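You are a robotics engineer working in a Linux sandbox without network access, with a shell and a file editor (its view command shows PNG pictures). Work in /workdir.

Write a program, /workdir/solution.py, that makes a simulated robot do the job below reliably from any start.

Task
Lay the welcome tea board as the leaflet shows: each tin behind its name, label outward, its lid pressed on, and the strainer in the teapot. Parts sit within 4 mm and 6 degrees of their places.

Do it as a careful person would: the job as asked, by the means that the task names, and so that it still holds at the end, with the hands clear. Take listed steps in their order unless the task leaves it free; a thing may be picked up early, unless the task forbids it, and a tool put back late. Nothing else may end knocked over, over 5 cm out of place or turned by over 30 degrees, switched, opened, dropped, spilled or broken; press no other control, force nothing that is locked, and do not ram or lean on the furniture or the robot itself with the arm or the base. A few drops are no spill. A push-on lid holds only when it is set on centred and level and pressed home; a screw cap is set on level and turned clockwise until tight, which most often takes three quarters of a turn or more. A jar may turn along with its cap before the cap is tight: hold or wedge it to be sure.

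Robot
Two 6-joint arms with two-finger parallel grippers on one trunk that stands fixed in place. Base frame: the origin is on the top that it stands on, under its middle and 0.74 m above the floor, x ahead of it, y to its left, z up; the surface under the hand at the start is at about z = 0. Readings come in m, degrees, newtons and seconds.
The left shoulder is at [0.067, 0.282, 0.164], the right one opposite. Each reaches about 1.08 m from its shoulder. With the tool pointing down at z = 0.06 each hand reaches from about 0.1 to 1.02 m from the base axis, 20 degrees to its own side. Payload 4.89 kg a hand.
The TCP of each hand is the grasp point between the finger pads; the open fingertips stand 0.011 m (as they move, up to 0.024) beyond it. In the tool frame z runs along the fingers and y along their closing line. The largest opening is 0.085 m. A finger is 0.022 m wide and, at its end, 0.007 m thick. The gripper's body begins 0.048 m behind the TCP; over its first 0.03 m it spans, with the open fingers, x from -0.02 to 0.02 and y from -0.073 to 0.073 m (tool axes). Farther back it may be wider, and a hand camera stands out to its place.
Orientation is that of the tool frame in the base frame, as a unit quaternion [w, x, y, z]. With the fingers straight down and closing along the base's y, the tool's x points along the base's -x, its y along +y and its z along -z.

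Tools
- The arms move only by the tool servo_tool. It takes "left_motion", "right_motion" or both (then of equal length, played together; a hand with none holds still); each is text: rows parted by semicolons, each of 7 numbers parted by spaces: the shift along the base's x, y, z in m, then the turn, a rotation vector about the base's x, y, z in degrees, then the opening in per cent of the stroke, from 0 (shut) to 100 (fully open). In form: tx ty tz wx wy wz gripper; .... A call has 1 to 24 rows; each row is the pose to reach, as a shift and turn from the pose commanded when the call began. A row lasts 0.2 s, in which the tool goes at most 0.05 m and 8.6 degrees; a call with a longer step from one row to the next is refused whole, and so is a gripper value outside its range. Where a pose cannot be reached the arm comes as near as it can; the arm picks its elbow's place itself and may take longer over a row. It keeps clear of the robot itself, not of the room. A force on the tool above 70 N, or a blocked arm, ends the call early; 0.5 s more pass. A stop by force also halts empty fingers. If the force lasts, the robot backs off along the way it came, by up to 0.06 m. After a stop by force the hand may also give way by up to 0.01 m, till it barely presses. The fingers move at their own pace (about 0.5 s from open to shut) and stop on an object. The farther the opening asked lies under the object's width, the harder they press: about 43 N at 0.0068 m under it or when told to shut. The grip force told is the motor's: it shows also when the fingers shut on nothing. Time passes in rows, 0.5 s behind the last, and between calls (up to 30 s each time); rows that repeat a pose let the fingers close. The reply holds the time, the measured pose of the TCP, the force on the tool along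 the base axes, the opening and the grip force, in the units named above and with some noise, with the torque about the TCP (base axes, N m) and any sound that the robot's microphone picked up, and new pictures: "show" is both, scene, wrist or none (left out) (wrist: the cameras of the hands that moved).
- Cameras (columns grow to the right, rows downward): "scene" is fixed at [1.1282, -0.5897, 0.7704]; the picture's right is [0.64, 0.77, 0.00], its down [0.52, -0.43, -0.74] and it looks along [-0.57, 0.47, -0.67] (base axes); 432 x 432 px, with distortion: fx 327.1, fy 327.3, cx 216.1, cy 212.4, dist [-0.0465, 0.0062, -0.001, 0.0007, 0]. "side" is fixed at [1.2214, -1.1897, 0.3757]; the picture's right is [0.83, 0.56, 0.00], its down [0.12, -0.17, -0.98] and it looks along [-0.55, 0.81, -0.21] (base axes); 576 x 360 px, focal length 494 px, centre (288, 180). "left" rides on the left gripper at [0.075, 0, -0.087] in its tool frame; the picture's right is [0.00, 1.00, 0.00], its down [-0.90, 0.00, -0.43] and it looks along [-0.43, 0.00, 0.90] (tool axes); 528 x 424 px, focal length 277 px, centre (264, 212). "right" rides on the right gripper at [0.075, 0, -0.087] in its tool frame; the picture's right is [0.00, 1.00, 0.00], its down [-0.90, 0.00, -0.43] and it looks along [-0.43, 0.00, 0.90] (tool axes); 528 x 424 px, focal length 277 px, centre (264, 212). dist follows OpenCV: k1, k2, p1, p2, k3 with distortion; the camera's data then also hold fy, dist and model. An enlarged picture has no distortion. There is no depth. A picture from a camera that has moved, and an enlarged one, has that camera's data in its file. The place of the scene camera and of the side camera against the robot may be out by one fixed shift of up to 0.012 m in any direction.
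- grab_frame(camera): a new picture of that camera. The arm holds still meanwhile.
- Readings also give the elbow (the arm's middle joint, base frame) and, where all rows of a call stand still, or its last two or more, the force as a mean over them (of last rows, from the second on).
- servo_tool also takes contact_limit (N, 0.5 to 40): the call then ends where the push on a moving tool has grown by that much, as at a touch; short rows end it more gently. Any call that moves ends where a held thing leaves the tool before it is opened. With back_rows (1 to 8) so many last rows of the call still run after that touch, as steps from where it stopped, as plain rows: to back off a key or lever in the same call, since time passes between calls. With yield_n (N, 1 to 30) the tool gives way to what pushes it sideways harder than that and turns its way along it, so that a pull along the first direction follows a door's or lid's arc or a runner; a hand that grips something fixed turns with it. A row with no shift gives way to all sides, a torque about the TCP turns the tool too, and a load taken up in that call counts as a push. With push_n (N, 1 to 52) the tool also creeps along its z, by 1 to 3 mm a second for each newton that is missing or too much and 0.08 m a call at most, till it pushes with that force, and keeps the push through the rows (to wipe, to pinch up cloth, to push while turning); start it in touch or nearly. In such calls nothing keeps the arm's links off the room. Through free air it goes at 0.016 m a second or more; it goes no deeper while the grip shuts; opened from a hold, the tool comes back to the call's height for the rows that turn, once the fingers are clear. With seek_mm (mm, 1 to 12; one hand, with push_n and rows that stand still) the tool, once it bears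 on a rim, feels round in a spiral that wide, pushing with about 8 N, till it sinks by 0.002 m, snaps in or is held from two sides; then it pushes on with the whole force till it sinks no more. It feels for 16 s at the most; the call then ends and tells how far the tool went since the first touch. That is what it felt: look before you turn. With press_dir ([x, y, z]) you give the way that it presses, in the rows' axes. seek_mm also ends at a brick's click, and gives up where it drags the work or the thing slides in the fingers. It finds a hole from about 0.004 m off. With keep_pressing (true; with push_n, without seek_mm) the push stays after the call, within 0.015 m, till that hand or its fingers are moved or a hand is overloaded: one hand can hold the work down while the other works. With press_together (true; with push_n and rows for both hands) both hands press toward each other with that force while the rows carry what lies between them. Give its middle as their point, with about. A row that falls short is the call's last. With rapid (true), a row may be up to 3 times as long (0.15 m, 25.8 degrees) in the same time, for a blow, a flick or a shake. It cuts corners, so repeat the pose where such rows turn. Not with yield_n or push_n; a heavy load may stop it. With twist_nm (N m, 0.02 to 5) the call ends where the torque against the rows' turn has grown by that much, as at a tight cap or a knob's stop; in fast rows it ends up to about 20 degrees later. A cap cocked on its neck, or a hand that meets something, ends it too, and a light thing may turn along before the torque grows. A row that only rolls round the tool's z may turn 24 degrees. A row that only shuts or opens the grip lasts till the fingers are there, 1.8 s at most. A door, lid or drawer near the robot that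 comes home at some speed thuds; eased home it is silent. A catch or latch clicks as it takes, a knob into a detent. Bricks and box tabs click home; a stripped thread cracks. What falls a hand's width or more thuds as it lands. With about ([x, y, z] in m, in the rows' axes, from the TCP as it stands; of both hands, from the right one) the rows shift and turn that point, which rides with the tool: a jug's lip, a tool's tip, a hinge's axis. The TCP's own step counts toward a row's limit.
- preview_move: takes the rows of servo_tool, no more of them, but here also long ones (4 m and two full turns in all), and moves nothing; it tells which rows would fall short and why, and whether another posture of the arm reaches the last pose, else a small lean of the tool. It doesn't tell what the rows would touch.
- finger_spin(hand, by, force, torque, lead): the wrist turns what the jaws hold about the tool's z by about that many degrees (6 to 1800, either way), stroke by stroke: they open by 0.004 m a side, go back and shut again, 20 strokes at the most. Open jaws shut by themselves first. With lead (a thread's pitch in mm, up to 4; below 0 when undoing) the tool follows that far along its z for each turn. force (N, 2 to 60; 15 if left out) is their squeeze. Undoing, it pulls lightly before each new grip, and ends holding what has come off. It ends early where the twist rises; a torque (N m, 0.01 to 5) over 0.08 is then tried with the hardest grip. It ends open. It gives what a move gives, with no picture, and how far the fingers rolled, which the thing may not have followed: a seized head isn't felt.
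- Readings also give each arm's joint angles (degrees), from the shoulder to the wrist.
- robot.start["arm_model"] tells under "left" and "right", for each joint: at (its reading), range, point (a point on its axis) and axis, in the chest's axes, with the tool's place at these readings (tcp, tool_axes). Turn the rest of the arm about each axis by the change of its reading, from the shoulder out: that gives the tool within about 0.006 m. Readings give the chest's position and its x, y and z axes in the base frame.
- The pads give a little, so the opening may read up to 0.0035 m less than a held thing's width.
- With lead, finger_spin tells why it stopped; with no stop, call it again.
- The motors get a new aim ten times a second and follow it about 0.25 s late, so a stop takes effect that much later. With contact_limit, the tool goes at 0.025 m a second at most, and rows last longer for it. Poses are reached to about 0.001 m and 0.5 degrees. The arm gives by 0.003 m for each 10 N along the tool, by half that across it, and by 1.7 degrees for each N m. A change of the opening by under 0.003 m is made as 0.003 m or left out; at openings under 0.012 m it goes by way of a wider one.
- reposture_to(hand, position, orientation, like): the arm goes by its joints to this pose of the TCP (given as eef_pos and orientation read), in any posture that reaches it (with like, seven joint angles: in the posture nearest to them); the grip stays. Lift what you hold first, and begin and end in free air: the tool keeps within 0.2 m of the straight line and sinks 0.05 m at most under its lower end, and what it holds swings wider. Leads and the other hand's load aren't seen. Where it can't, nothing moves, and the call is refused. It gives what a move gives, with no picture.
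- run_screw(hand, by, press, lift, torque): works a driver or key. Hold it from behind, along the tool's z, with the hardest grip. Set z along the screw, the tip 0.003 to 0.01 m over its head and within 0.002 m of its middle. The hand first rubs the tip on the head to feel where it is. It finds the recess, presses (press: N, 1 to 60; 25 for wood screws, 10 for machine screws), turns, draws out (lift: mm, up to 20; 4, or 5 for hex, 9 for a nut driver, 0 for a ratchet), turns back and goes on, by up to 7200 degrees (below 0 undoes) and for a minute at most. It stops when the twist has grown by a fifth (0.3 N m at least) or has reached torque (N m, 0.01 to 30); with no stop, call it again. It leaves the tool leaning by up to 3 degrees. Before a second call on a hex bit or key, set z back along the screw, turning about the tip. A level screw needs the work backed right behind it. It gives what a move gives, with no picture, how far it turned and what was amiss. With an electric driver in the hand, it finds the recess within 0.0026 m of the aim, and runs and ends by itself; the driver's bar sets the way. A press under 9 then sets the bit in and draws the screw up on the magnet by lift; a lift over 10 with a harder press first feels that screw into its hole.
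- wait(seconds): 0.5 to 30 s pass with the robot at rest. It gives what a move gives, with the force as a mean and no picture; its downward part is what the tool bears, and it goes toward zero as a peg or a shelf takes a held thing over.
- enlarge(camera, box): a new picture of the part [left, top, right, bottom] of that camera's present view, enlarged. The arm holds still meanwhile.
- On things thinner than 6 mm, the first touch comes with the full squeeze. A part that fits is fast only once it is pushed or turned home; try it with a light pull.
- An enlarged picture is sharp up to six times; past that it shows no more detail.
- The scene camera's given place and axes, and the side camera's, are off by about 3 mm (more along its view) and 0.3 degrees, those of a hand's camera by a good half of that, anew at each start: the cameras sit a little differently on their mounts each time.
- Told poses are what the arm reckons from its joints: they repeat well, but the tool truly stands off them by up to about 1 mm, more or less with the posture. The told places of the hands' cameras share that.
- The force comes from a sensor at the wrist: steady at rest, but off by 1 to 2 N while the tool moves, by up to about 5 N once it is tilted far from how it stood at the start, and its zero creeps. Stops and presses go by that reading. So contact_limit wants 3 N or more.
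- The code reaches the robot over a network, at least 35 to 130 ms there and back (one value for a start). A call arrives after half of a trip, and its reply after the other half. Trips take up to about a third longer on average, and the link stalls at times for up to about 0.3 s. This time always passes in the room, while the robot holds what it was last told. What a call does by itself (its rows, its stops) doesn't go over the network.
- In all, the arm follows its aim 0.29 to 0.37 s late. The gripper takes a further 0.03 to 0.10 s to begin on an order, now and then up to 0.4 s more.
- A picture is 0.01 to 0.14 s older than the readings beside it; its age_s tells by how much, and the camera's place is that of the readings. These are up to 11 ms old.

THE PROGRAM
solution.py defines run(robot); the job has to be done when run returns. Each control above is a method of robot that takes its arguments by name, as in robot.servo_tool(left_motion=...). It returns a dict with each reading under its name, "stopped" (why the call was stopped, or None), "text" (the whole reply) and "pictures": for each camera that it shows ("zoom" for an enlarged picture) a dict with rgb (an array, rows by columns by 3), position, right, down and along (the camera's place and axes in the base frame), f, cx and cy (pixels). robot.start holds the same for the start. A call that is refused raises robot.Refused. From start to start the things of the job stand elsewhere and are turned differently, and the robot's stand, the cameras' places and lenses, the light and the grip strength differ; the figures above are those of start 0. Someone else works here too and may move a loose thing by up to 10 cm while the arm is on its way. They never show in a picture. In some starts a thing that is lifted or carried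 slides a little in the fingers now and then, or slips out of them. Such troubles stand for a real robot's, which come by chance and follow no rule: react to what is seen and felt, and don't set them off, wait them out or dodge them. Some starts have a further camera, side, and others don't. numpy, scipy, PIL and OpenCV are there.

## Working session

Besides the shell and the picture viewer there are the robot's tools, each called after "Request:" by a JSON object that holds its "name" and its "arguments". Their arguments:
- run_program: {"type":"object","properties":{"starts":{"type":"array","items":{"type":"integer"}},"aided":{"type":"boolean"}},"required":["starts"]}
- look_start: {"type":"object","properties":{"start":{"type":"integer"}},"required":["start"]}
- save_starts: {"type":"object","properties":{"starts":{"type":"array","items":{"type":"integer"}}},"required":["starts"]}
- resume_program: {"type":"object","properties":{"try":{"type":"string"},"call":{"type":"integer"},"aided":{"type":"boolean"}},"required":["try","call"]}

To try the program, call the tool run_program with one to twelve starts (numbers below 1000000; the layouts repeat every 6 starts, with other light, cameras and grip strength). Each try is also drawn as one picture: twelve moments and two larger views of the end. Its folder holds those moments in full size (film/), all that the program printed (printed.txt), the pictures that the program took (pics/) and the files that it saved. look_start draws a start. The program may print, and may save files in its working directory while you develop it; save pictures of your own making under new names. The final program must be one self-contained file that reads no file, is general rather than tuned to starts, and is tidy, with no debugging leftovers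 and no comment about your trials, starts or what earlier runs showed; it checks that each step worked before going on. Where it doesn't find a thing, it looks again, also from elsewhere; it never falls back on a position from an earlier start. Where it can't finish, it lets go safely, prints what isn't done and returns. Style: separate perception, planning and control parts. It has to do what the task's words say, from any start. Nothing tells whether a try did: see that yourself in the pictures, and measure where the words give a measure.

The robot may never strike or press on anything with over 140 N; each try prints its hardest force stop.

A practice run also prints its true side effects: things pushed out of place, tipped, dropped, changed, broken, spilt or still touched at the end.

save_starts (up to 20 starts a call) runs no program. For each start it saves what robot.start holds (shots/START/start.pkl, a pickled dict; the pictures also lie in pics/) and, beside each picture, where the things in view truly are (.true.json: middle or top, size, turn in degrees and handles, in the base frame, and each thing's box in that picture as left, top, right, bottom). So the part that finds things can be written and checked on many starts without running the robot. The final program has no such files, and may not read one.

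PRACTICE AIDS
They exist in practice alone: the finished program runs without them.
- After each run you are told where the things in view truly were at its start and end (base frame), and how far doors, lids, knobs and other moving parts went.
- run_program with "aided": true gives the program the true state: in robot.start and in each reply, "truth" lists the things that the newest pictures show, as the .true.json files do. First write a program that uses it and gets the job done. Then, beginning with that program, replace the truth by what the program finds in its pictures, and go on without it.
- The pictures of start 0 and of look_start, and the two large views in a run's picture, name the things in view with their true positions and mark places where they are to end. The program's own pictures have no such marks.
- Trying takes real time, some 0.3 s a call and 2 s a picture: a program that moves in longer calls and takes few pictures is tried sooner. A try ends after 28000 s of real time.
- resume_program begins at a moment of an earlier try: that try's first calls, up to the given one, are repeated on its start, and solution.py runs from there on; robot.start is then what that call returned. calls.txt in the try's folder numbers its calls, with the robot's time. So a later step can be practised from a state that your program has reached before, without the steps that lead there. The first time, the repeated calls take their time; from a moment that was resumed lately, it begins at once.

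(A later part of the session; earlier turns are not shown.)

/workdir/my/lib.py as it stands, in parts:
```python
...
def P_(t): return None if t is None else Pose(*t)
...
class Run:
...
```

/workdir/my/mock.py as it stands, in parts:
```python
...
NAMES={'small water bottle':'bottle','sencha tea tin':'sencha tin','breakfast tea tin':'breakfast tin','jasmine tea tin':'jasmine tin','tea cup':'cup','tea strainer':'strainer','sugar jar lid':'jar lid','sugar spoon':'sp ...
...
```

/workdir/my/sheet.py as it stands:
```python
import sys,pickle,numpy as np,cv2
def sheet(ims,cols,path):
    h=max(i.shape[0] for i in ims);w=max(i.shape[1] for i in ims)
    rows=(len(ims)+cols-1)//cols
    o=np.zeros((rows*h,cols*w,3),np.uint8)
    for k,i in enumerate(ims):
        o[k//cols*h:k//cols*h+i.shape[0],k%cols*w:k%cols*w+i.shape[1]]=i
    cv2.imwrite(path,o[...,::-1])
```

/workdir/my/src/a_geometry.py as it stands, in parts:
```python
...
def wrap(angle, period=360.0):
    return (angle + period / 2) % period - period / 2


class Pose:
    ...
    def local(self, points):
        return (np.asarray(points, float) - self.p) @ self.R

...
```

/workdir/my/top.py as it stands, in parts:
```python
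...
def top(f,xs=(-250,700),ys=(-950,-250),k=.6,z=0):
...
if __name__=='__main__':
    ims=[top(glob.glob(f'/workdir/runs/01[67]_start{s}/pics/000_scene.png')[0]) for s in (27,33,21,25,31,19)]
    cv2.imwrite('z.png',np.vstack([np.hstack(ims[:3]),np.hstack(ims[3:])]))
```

View /workdir/my/z.png

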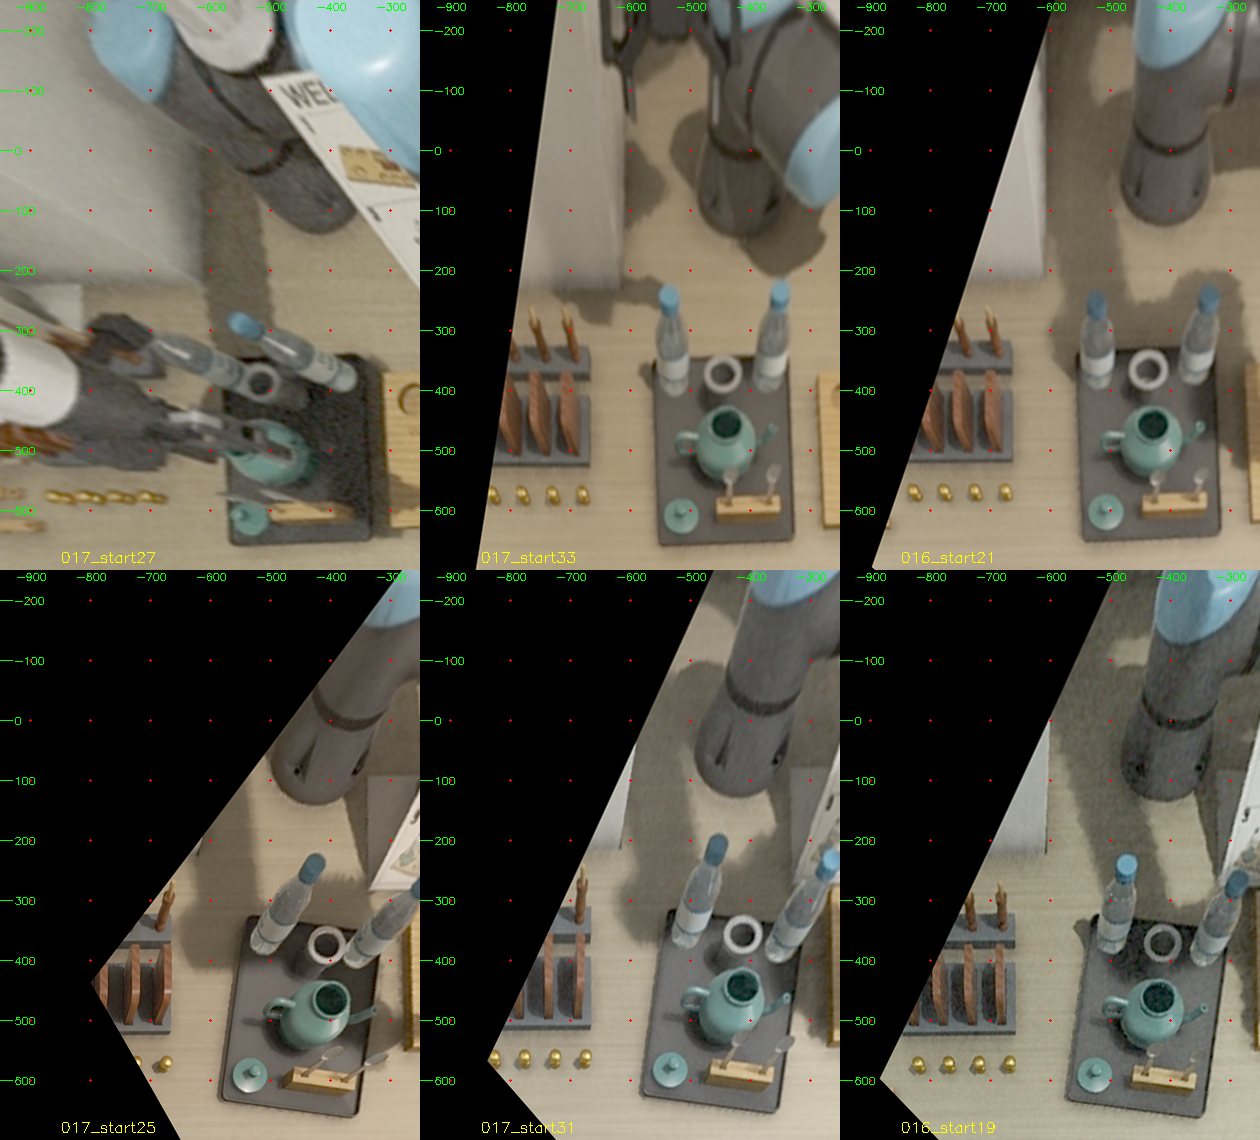

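```bash
cd /workdir/my; cat > x2.py <<'E'
from top import *
a=[top(glob.glob(f'/workdir/runs/01[67]_start{s}/pics/000_scene.png')[0],(50,450),(-900,-500),.8) for s in (24,20,22,23)]
b=[top(glob.glob(f'/workdir/runs/01[67]_start{s}/pics/000_scene.png')[0],(-250,750),(250,650),.8) for s in (24,20,33,35)]
for o in b:
    for y in (300,400,500,600):
        cv2.putText(o,str(y),(int((y-250)*.8)-12,24),0,.35,(0,255,255))
cv2.imwrite('z.png',np.vstack([np.hstack(a),np.hstack(b)]))
E
python3 x2.py
```

```text
(no output)
```

View /workdir/my/z.png

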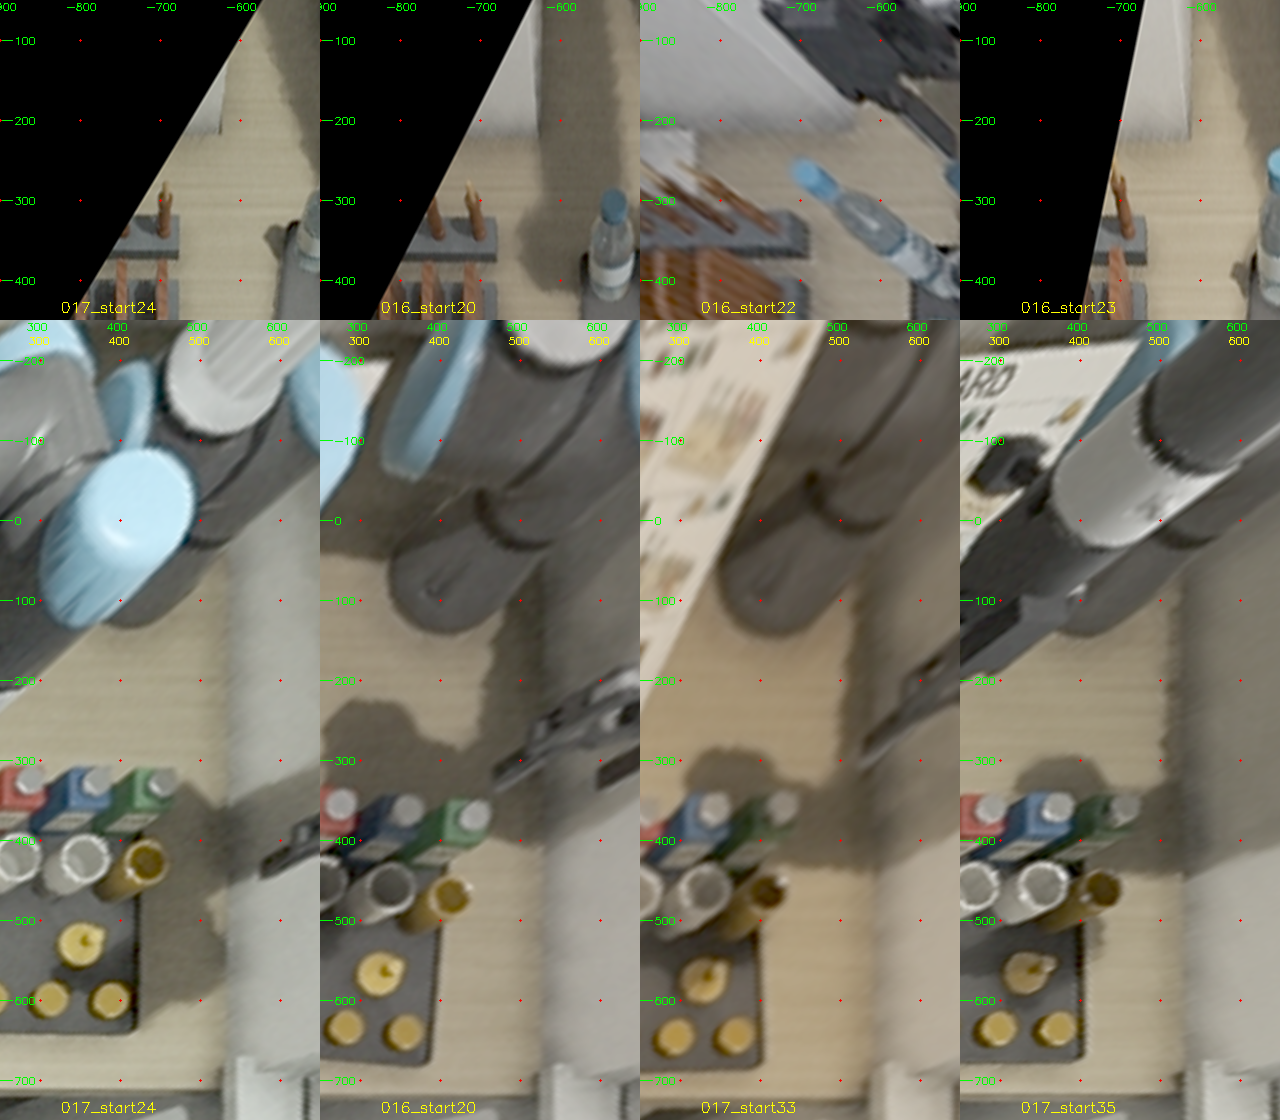

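```bash
cd /workdir/my
grep -E "fit TIN_LID" ../runs/017_start27/dbg.txt | head -12 | cut -c1-120; echo; sed -n '/^133 /,/^143 /p' ../runs/017_start27/dbg.txt | cut -c1-130 | head -24; echo; for s in 30:103:113 31:273:284 34:80:118; do IFS=: read a b c <<< $s; echo == $a; awk -v b=$b -v c=$c '$1>=b && $1<=c' ../runs/017_start$a/dbg.txt | grep -v "fit BOARD\|TROUBLE" | grep -v " s0.4[0-9] \| d -\?0.[0-9] -\?0.[0-9] -\?0.0 " | cut -c1-130; done
```

```text
33   fit TIN_LID (641.7,357.6,6.0|0.0,t0.0) d 1.1 -0.1 -0.0 -0.0 -0.0 0.0 s0.63 p1.00
33   fit TIN_LID (645.9,210.2,6.0|0.0,t0.0) d -1.9 0.0 -0.0 0.0 -0.0 0.0 s0.68 p1.00
33   fit TIN_LID (643.4,283.8,6.0|-0.0,t0.0) d -2.0 -1.3 -0.0 0.0 -0.0 -0.0 s0.66 p1.00
33   fit TIN_LID (491.2,361.0,6.0|-0.0,t0.0) d -1.1 1.0 0.0 -0.0 -0.0 -0.0 s0.40 p0.72
33   fit TIN_LID (490.9,361.1,6.0|-0.0,t0.0) d 5.7 -5.9 -0.0 0.0 0.0 -0.0 s0.40 p0.72
136   fit TIN_LID (656.8,198.6,6.0|0.0,t0.0) d 10.9 -11.6 0.0 -0.0 -0.0 -0.0 s0.08 p0.00
141   fit TIN_LID (644.0,283.8,6.0|-0.0,t0.0) d 0.6 -0.0 0.0 0.0 -0.0 0.0 s0.58 p1.00
141   fit TIN_LID (641.3,357.6,6.0|0.0,t0.0) d -0.5 -0.0 -0.0 -0.0 0.0 -0.0 s0.59 p1.00
141   fit TIN_LID (641.2,357.7,6.0|0.0,t0.0) d 0.3 0.8 0.0 0.0 0.0 0.0 s0.67 p1.00
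141   fit TIN_LID (576.3,264.6,6.0|0.0,t0.0) d 0.4 0.4 -0.0 -0.0 0.0 0.0 s0.61 p1.00
141   fit TIN_LID (644.2,284.0,6.0|-0.0,t0.0) d -0.1 1.3 0.0 0.0 0.0 -0.0 s0.58 p1.00
144   fit TIN_LID (643.9,283.8,6.0|-0.0,t0.0) d -0.1 0.0 -0.0 0.0 0.0 0.0 s0.58 p1.00

133   fit TIN_blue (403.0,70.7,10.1|1.9,t0.0) d 0.1 0.1 0.1 0.0 0.0 -0.9 s0.77 p0.90
133 lay tin lid
133 pick_up left tin lid
135    feel {'contact_limit': 6}  z 66.8 F [ 0.  -0.3  0.7] gap 48.0
136   fit TIN_LID (656.8,198.6,6.0|0.0,t0.0) d 10.9 -11.6 0.0 -0.0 -0.0 -0.0 s0.08 p0.00
136 RAISE the tin lid is not where it was
136 TROUBLE in pick_up the tin lid is not where it was
137 TROUBLE in lay the tin lid is not where it was
137 lay tin lid
137 search tin lid
137 survey left  
141   fit TIN_LID (644.0,283.8,6.0|-0.0,t0.0) d 0.6 -0.0 0.0 0.0 -0.0 0.0 s0.58 p1.00
141   fit TIN_LID (641.3,357.6,6.0|0.0,t0.0) d -0.5 -0.0 -0.0 -0.0 0.0 -0.0 s0.59 p1.00
141   fit CUP (497.2,200.0,6.0|-0.0,t0.0) d -0.6 -0.2 -0.0 0.0 0.0 0.0 s0.74 p1.00
141   fit CUP (494.5,281.1,6.0|0.0,t0.0) d -0.6 -0.1 -0.0 0.0 0.0 0.0 s0.67 p1.00
141   fit JAR (492.2,360.0,6.0|-0.0,t0.0) d -0.9 -0.3 -0.0 0.0 0.0 -0.0 s0.66 p1.00
141   fit JAR_LID (572.5,319.6,6.0|0.0,t0.0) d -1.1 -0.4 -0.0 0.0 0.0 0.0 s0.65 p1.00
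141   fit TIN_LID (641.2,357.7,6.0|0.0,t0.0) d 0.3 0.8 0.0 0.0 0.0 0.0 s0.67 p1.00
141   fit TIN_LID (576.3,264.6,6.0|0.0,t0.0) d 0.4 0.4 -0.0 -0.0 0.0 0.0 s0.61 p1.00
141   fit TIN_LID (644.2,284.0,6.0|-0.0,t0.0) d -0.1 1.3 0.0 0.0 0.0 -0.0 s0.58 p1.00
141 pick_up left tin lid
143    feel {'contact_limit': 6}  z 67.0 F [-0.1 -0.3  1.3] gap 48.0

== 30
104    feel {'contact_limit': 20}  z 72.2 F [ 0.6  0.4 -1.5] gap 48.0
104 set_down left breakfast tin
105   * stopped in row 6 (left hand): the held thing left the tool; the commanded pose is now the measured one | 
105 RAISE the breakfast tin slipped out of the fingers
106 lay breakfast tin
106 search breakfast tin
106 survey left  
110   fit TIN_red (384.5,228.3,6.0|3.1,t0.0) d 4.5 -3.6 0.0 0.0 -0.0 3.1 s0.71 p1.00
110   fit TIN_red (384.5,228.3,6.0|3.1,t0.0) d 4.4 6.2 0.0 0.0 -0.0 3.1 s0.72 p1.00
110 pick_up left breakfast tin
112    feel {'contact_limit': 6}  z 121.1 F [0.9 0.5 0. ] gap 60.0
== 31
275    feel {'contact_limit': 20}  z 76.5 F [ 0.3  0.4 -0.5] gap 54.0
275 set_down left cup
276   * stopped in row 9 (left hand): the held thing left the tool; the commanded pose is now the measured one | 
276 RAISE the cup slipped out of the fingers
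277 lay cup
277 search cup
277 survey left  
281   fit CUP (500.1,-52.1,9.1|-0.4,t0.0) d -1.8 -0.9 0.0 -0.0 0.0 -0.0 s0.73 p1.00
281 pick_up left cup
283    feel {'contact_limit': 6}  z 97.1 F [0.1 1.1 1.9] gap 67.7
== 34
81    feel {'contact_limit': 6}  z 112.5 F [ 0.  -0.2  0. ] gap 47.9
83   fit TIN_green (418.1,-45.4,60.8|-5.4,t0.4) d 0.4 -0.1 -0.3 -0.2 -0.3 1.4 s0.55 p0.69
84    feel {'contact_limit': 6} STOP z 104.4 F [1.4 1.  2.2] gap 0.0
84 RAISE the sencha tin slipped out of the fingers
85 lay sencha tin
85 search sencha tin
85 survey left  
89   fit TIN_green (412.7,-83.8,22.0|-9.1,t0.0) d 1.0 -0.0 0.0 -0.0 -0.0 -9.1 s0.57 p1.00
89   fit TIN_green (412.6,-83.8,22.0|-9.1,t0.0) d 5.3 4.4 0.0 -0.0 -0.0 -9.1 s0.57 p1.00
89   fit TIN_green (412.7,-83.9,22.0|-9.1,t0.0) d -7.7 2.9 0.0 -0.0 -0.0 -9.1 s0.57 p1.00
92 pick_up right sencha tin
94    feel {'contact_limit': 6}  z 137.9 F [0.6 0.1 0.2] gap 60.4
95   fit TIN_green (413.0,-82.7,22.0|-7.8,t0.0) d 0.4 1.1 0.0 0.0 -0.0 1.3 s0.70 p0.85
98    feel {'contact_limit': 6}  z 73.7 F [ 0.2 -0.1  0.2] gap 60.4
101    feel {'contact_limit': 20}  z 89.1 F [ 0.4 -0.1 -1.3] gap 47.9
101 set_down right sencha tin
103    feel {'contact_limit': 6}  z 112.2 F [ 0.3  0.4 -0.7] gap 47.9
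106    feel {'contact_limit': 6}  z 80.8 F [ 0.4  0.2 -0.5] gap 47.9
109    feel {'contact_limit': 7} STOP z 72.6 F [-0.1 -0.6  0.6] gap 47.9
109 NOTE sencha tin short 10.4 [-0.1 -0.6  0.6]
111    feel {'contact_limit': 6}  z 113.0 F [ 0.1 -0.1 -1.3] gap 47.9
114    feel {'contact_limit': 6}  z 79.8 F [ 0.2  0.2 -0.3] gap 47.9
117    feel {'contact_limit': 7} STOP z 71.4 F [-0.1 -0.8 -1.2] gap 47.9
117 NOTE sencha tin short 10.0 [-0.1 -0.8 -1.2]
```

```bash
cd /workdir/my; awk '$1>=190 && $1<=200' ../runs/017_start27/dbg.txt | grep "TIN_LID\|lay" | cut -c1-130; awk '$1>=78 && $1<=156' ../runs/017_start34/dbg.txt | grep  "fit BOARD\|NOTE\|fit TIN.*,t0.[1-9]" | cut -c1-130; cat tr.py
```

```text
191 lay tin lid
194   fit TIN_LID (646.9,347.1,6.0|-0.0,t0.0) d 5.7 -10.6 0.0 -0.0 0.0 -0.0 s0.06 p0.00
195 TROUBLE in lay the tin lid is not where it was
195 lay tin lid
199   fit TIN_LID (576.2,264.7,6.0|0.0,t0.0) d -0.1 -0.3 -0.0 -0.0 0.0 0.0 s0.57 p1.00
82   fit BOARD (494.9,-74.5,0.0|-6.0,t0.0) d -1.4 -1.9 0.0 -0.0 -0.0 -0.4 s0.59 p0.90
83   fit TIN_green (418.3,-44.8,61.0|-6.8,t0.1) d -0.0 -0.0 -0.1 0.0 0.0 -1.2 s0.49 p0.69
83   fit TIN_green (418.1,-45.4,60.8|-5.4,t0.4) d 0.4 -0.1 -0.3 -0.2 -0.3 1.4 s0.55 p0.69
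104   fit BOARD (496.1,-72.6,0.0|-5.6,t0.0) d 1.2 1.9 0.0 -0.0 -0.0 0.4 s0.59 p0.89
105   fit TIN_green (417.1,-46.0,60.2|-8.7,t0.3) d -0.4 0.0 0.2 -0.3 -0.2 -0.1 s0.49 p0.44
109 NOTE sencha tin short 10.4 [-0.1 -0.6  0.6]
112   fit BOARD (496.1,-72.6,0.0|-5.6,t0.0) d 0.0 -0.0 0.0 -0.0 -0.0 0.0 s0.58 p1.00
113   fit TIN_green (418.2,-44.9,61.6|-5.9,t0.3) d -0.0 0.3 0.8 0.0 -0.0 -0.1 s0.45 p0.40
113   fit TIN_green (418.3,-45.1,61.7|-5.9,t0.5) d 0.0 0.0 0.1 0.1 -0.2 0.0 s0.45 p0.40
117 NOTE sencha tin short 10.0 [-0.1 -0.8 -1.2]
120   fit BOARD (496.0,-72.8,0.0|-5.6,t0.0) d -0.1 -0.2 0.0 -0.0 -0.0 -0.1 s0.57 p1.00
121   fit TIN_green (418.4,-44.7,60.1|-5.0,t0.1) d 0.0 -0.3 0.9 -0.0 -0.0 0.2 s0.44 p0.44
121   fit TIN_green (418.1,-43.8,60.2|-5.0,t0.4) d -0.6 -0.1 0.2 -0.4 0.3 0.1 s0.47 p0.44
125 NOTE sencha tin short -0.1 [0.4 0.4 1. ]
128   fit BOARD (496.2,-72.8,0.0|-5.6,t0.0) d 0.2 -0.0 0.0 -0.0 -0.0 0.0 s0.59 p1.00
141   fit BOARD (494.6,-74.7,0.0|-6.0,t0.0) d -1.6 -1.8 0.0 0.0 -0.0 -0.4 s0.61 p1.00
142   fit TIN_red (425.2,24.4,60.6|-4.6,t0.4) d -0.0 -0.1 0.0 -0.0 0.0 0.8 s0.61 p0.75
142   fit TIN_red (425.3,23.9,60.5|-6.9,t0.7) d 0.2 0.1 -0.1 0.2 -0.3 -2.2 s0.59 p0.62
146 NOTE breakfast tin short 10.7 [-0.5  0.4  1.4]
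149   fit BOARD (494.5,-74.7,0.0|-6.0,t0.0) d -0.1 -0.1 0.0 0.0 -0.0 0.0 s0.59 p1.00
150   fit TIN_red (424.8,24.2,61.7|-8.7,t0.2) d 0.0 0.2 0.3 -0.0 0.0 -2.7 s0.58 p0.56
150   fit TIN_red (424.6,24.1,61.1|-9.2,t0.5) d 0.4 -0.0 -0.6 -0.2 0.3 -0.5 s0.59 p0.56
152 NOTE breakfast tin short 0.5 [0.  0.2 1.4]
155   fit BOARD (494.6,-74.6,0.0|-6.0,t0.0) d 0.1 0.1 0.0 0.0 -0.0 0.0 s0.61 p1.00
from lib import *
def tpose(t):
    return Pose.upright(t['centre'][0]*1e3,t['centre'][1]*1e3,(t['centre'][2]-t['size'][2]/2)*1e3,t['yaw']-90)
if __name__=='__main__':
    r=Run(sys.argv[1]);last=None
    for c,T in r.D['truth']:
        if c in r.V and int(sys.argv[3])<=c<=int(sys.argv[4]):
            tool=P_(r.V[c]['tool'])
            T=T['things'] if isinstance(T,dict) else T
            if isinstance(T,dict): T=list(T.values())
            for t in T:
                if sys.argv[2] in t['name']: print(c,t['name'],t['centre'],t['yaw'],t['tilt'],'in tool',tool.local(np.array(t['centre'])*1e3).round(1))
```

```bash
cd /workdir/my
cat > x3.py <<'E'
from lib import *
from mock import NAMES
import re
for d in sorted(sum([glob.glob(f'/workdir/runs/{a}_*') for a in sys.argv[1:]],[])):
    R=Run(d);T={c:(t['things'] if isinstance(t,dict) else t) for c,t in R.D['truth']};cur=None;rows=[]
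    L=open(d+'/dbg.txt').read().split('\n')
    for i,l in enumerate(L):
        m=re.match(r'(\d+) set_down \w+ (.*)',l)
        if not m: continue
        c,name=int(m[1]),m[2];before=max(k for k in R.V if k<=c);after=[k for k in R.V if k>c][:2]
        def at(k):
            tool=P_(R.V[k]['tool']);c=[t for t in T.get(k,[]) if NAMES.get(t['name'],t['name'])==name]
            if not c: return None
            t=min(c,key=lambda t:math.dist(np.array(t['centre'])*1e3,tool.p));p=tool.local(np.array(t['centre'])*1e3)
            return (p,wrap(t['yaw']-tool.yaw),t['tilt']) if np.linalg.norm(p)<90 else None
        a,b=at(before),at(after[-1])
        if a and b and name!='spoon' and (np.abs(a[0]-b[0]).max()>1.6 or b[2]>2): print(os.path.basename(d),c,name,'moved',(b[0]-a[0]).round(1),'yaw %.1f tilt %.1f'%(wrap(b[1]-a[1]),b[2]))
        if b and name=='spoon': rows.append((b[0].round(1).tolist(),b[2]))
    print('   ',os.path.basename(d),rows)
E
python3 x3.py 016 017 | cut -c1-150; python3 - <<'E'
import pickle,json
s=pickle.load(open('/workdir/shots/1/start.pkl','rb'))
print([(j['range']) for j in s['arm_model']['right']['joints']] if 'joints' in s['arm_model']['right'] else s['arm_model']['right'])
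for t in json.load(open('/workdir/shots/1/pics/000_scene.true.json'))['things']:
    if 'spoon' in t['name']: print(t)
E
```

```text
    016_start19 [([-2.2, 0.6, 29.8], 1), ([-0.4, 1.4, 30.3], 1)]
    016_start20 [([-0.8, -1.8, 29.4], 2), ([0.1, -1.4, 30.7], 2)]
016_start21 254 cup moved [ 0.2 -0.4  6.6] yaw -1.0 tilt 0.0
    016_start21 [([-0.2, -0.6, 29.3], 1), ([-0.2, -0.6, 29.6], 1)]
    016_start22 [([1.3, 1.0, 30.2], 1), ([1.9, 1.0, 30.0], 2)]
    016_start23 [([-1.5, 1.1, 29.7], 1), ([-0.2, 0.8, 30.0], 1)]
    017_start24 [([0.8, 1.3, 30.1], 2), ([0.6, 1.6, 29.3], 2)]
    017_start25 [([-0.7, 1.0, 29.2], 1), ([-2.0, 0.0, 30.2], 1)]
017_start26 82 sencha tin moved [-1.2 -1.3 25.5] yaw 0.8 tilt 1.0
017_start26 125 jasmine tin moved [0.3 0.5 6.1] yaw -0.1 tilt 0.0
    017_start26 [([-0.0, -1.0, 29.7], 2), ([-0.9, -1.7, 29.5], 2)]
    017_start27 [([-0.8, -1.2, 30.2], 2), ([-0.5, -1.3, 30.1], 2)]
    017_start28 [([-1.4, 0.8, 30.1], 1), ([-0.6, 0.6, 29.5], 1)]
017_start29 42 bottle moved [-0.1  2.4  5.5] yaw -2.0 tilt 3.0
    017_start29 [([-0.3, 1.0, 30.4], 1), ([-0.2, 1.1, 29.7], 1)]
    017_start30 [([0.5, 0.6, 30.7], 1), ([0.7, 0.8, 32.5], 1)]
017_start31 81 sencha tin moved [-1.1 -0.3 15. ] yaw -0.8 tilt 0.0
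017_start31 102 breakfast tin moved [-1.7 -0.1 25.5] yaw 0.4 tilt 4.0
    017_start31 [([-1.4, 0.9, 30.0], 2), ([-0.9, 0.9, 29.5], 1)]
017_start32 121 jasmine tin moved [-0.8 -0.4  7.5] yaw -0.3 tilt 1.0
    017_start32 [([-2.0, -0.2, 30.2], 2), ([-0.7, -0.3, 29.6], 1)]
    017_start33 [([0.3, -1.1, 30.9], 1), ([-1.7, -0.8, 29.8], 2)]
    017_start34 [([0.7, 1.6, 29.5], 2), ([0.1, 0.7, 30.0], 1)]
    017_start35 [([-0.9, 1.0, 30.0], 1), ([-0.5, 1.5, 29.8], 1)]
{'at': [13.72, 4.76, 0.0, 93.08, 97.86, 89.99, 13.71], 'range': [[-170.0, 170.0], [-95.0, 112.0], [0.0, 0.0], [2.0, 164.0], [-66.0, 273.0], [-170.0, 170.0], [-175.0, 175.0]], 'point': [[0.06, -0.42, 0.0], [0.0273, -0.2859, 0.0], [0.0273, -0.2859, 0.0], [0.0926, -0.4048, 0.4236], [0.4698, -0.3127, 0.3701], [0.4397, -0.1894, 0.3701], [0.5369, -0.1656, 0.2701]], 'axis': [[0.0, 0.0, 1.0], [-0.2371, 0.9715, 0.0], [0.0, 0.0, 0.0], [-0.2371, 0.9715, 0.0], [0.2371, -0.9715, 0.0], [-0.9715, -0.2371, -0.0004], [0.0003, 0.0002, -1.0]], 'slides': [False, False, False, False, False, False, False], 'tcp': [0.537, -0.1656, 0.1281], 'tool_axes': [[-1.0, -0.0001, -0.0003], [-0.0001, 1.0, 0.0002], [0.0003, 0.0002, -1.0]]}
{'name': 'sugar spoon', 'centre': [0.602, -0.464, 0.064], 'size': [0.023, 0.005, 0.112], 'yaw': 82.0, 'tilt': 2, 'foot_top_z': [0.008, 0.12], 'box': [132, 280, 143, 296]}
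{'name': 'sugar spoon', 'centre': [0.611, -0.4, 0.064], 'size': [0.023, 0.005, 0.112], 'yaw': 82.0, 'tilt': 2, 'foot_top_z': [0.008, 0.12], 'box': [154, 266, 163, 283]}
```

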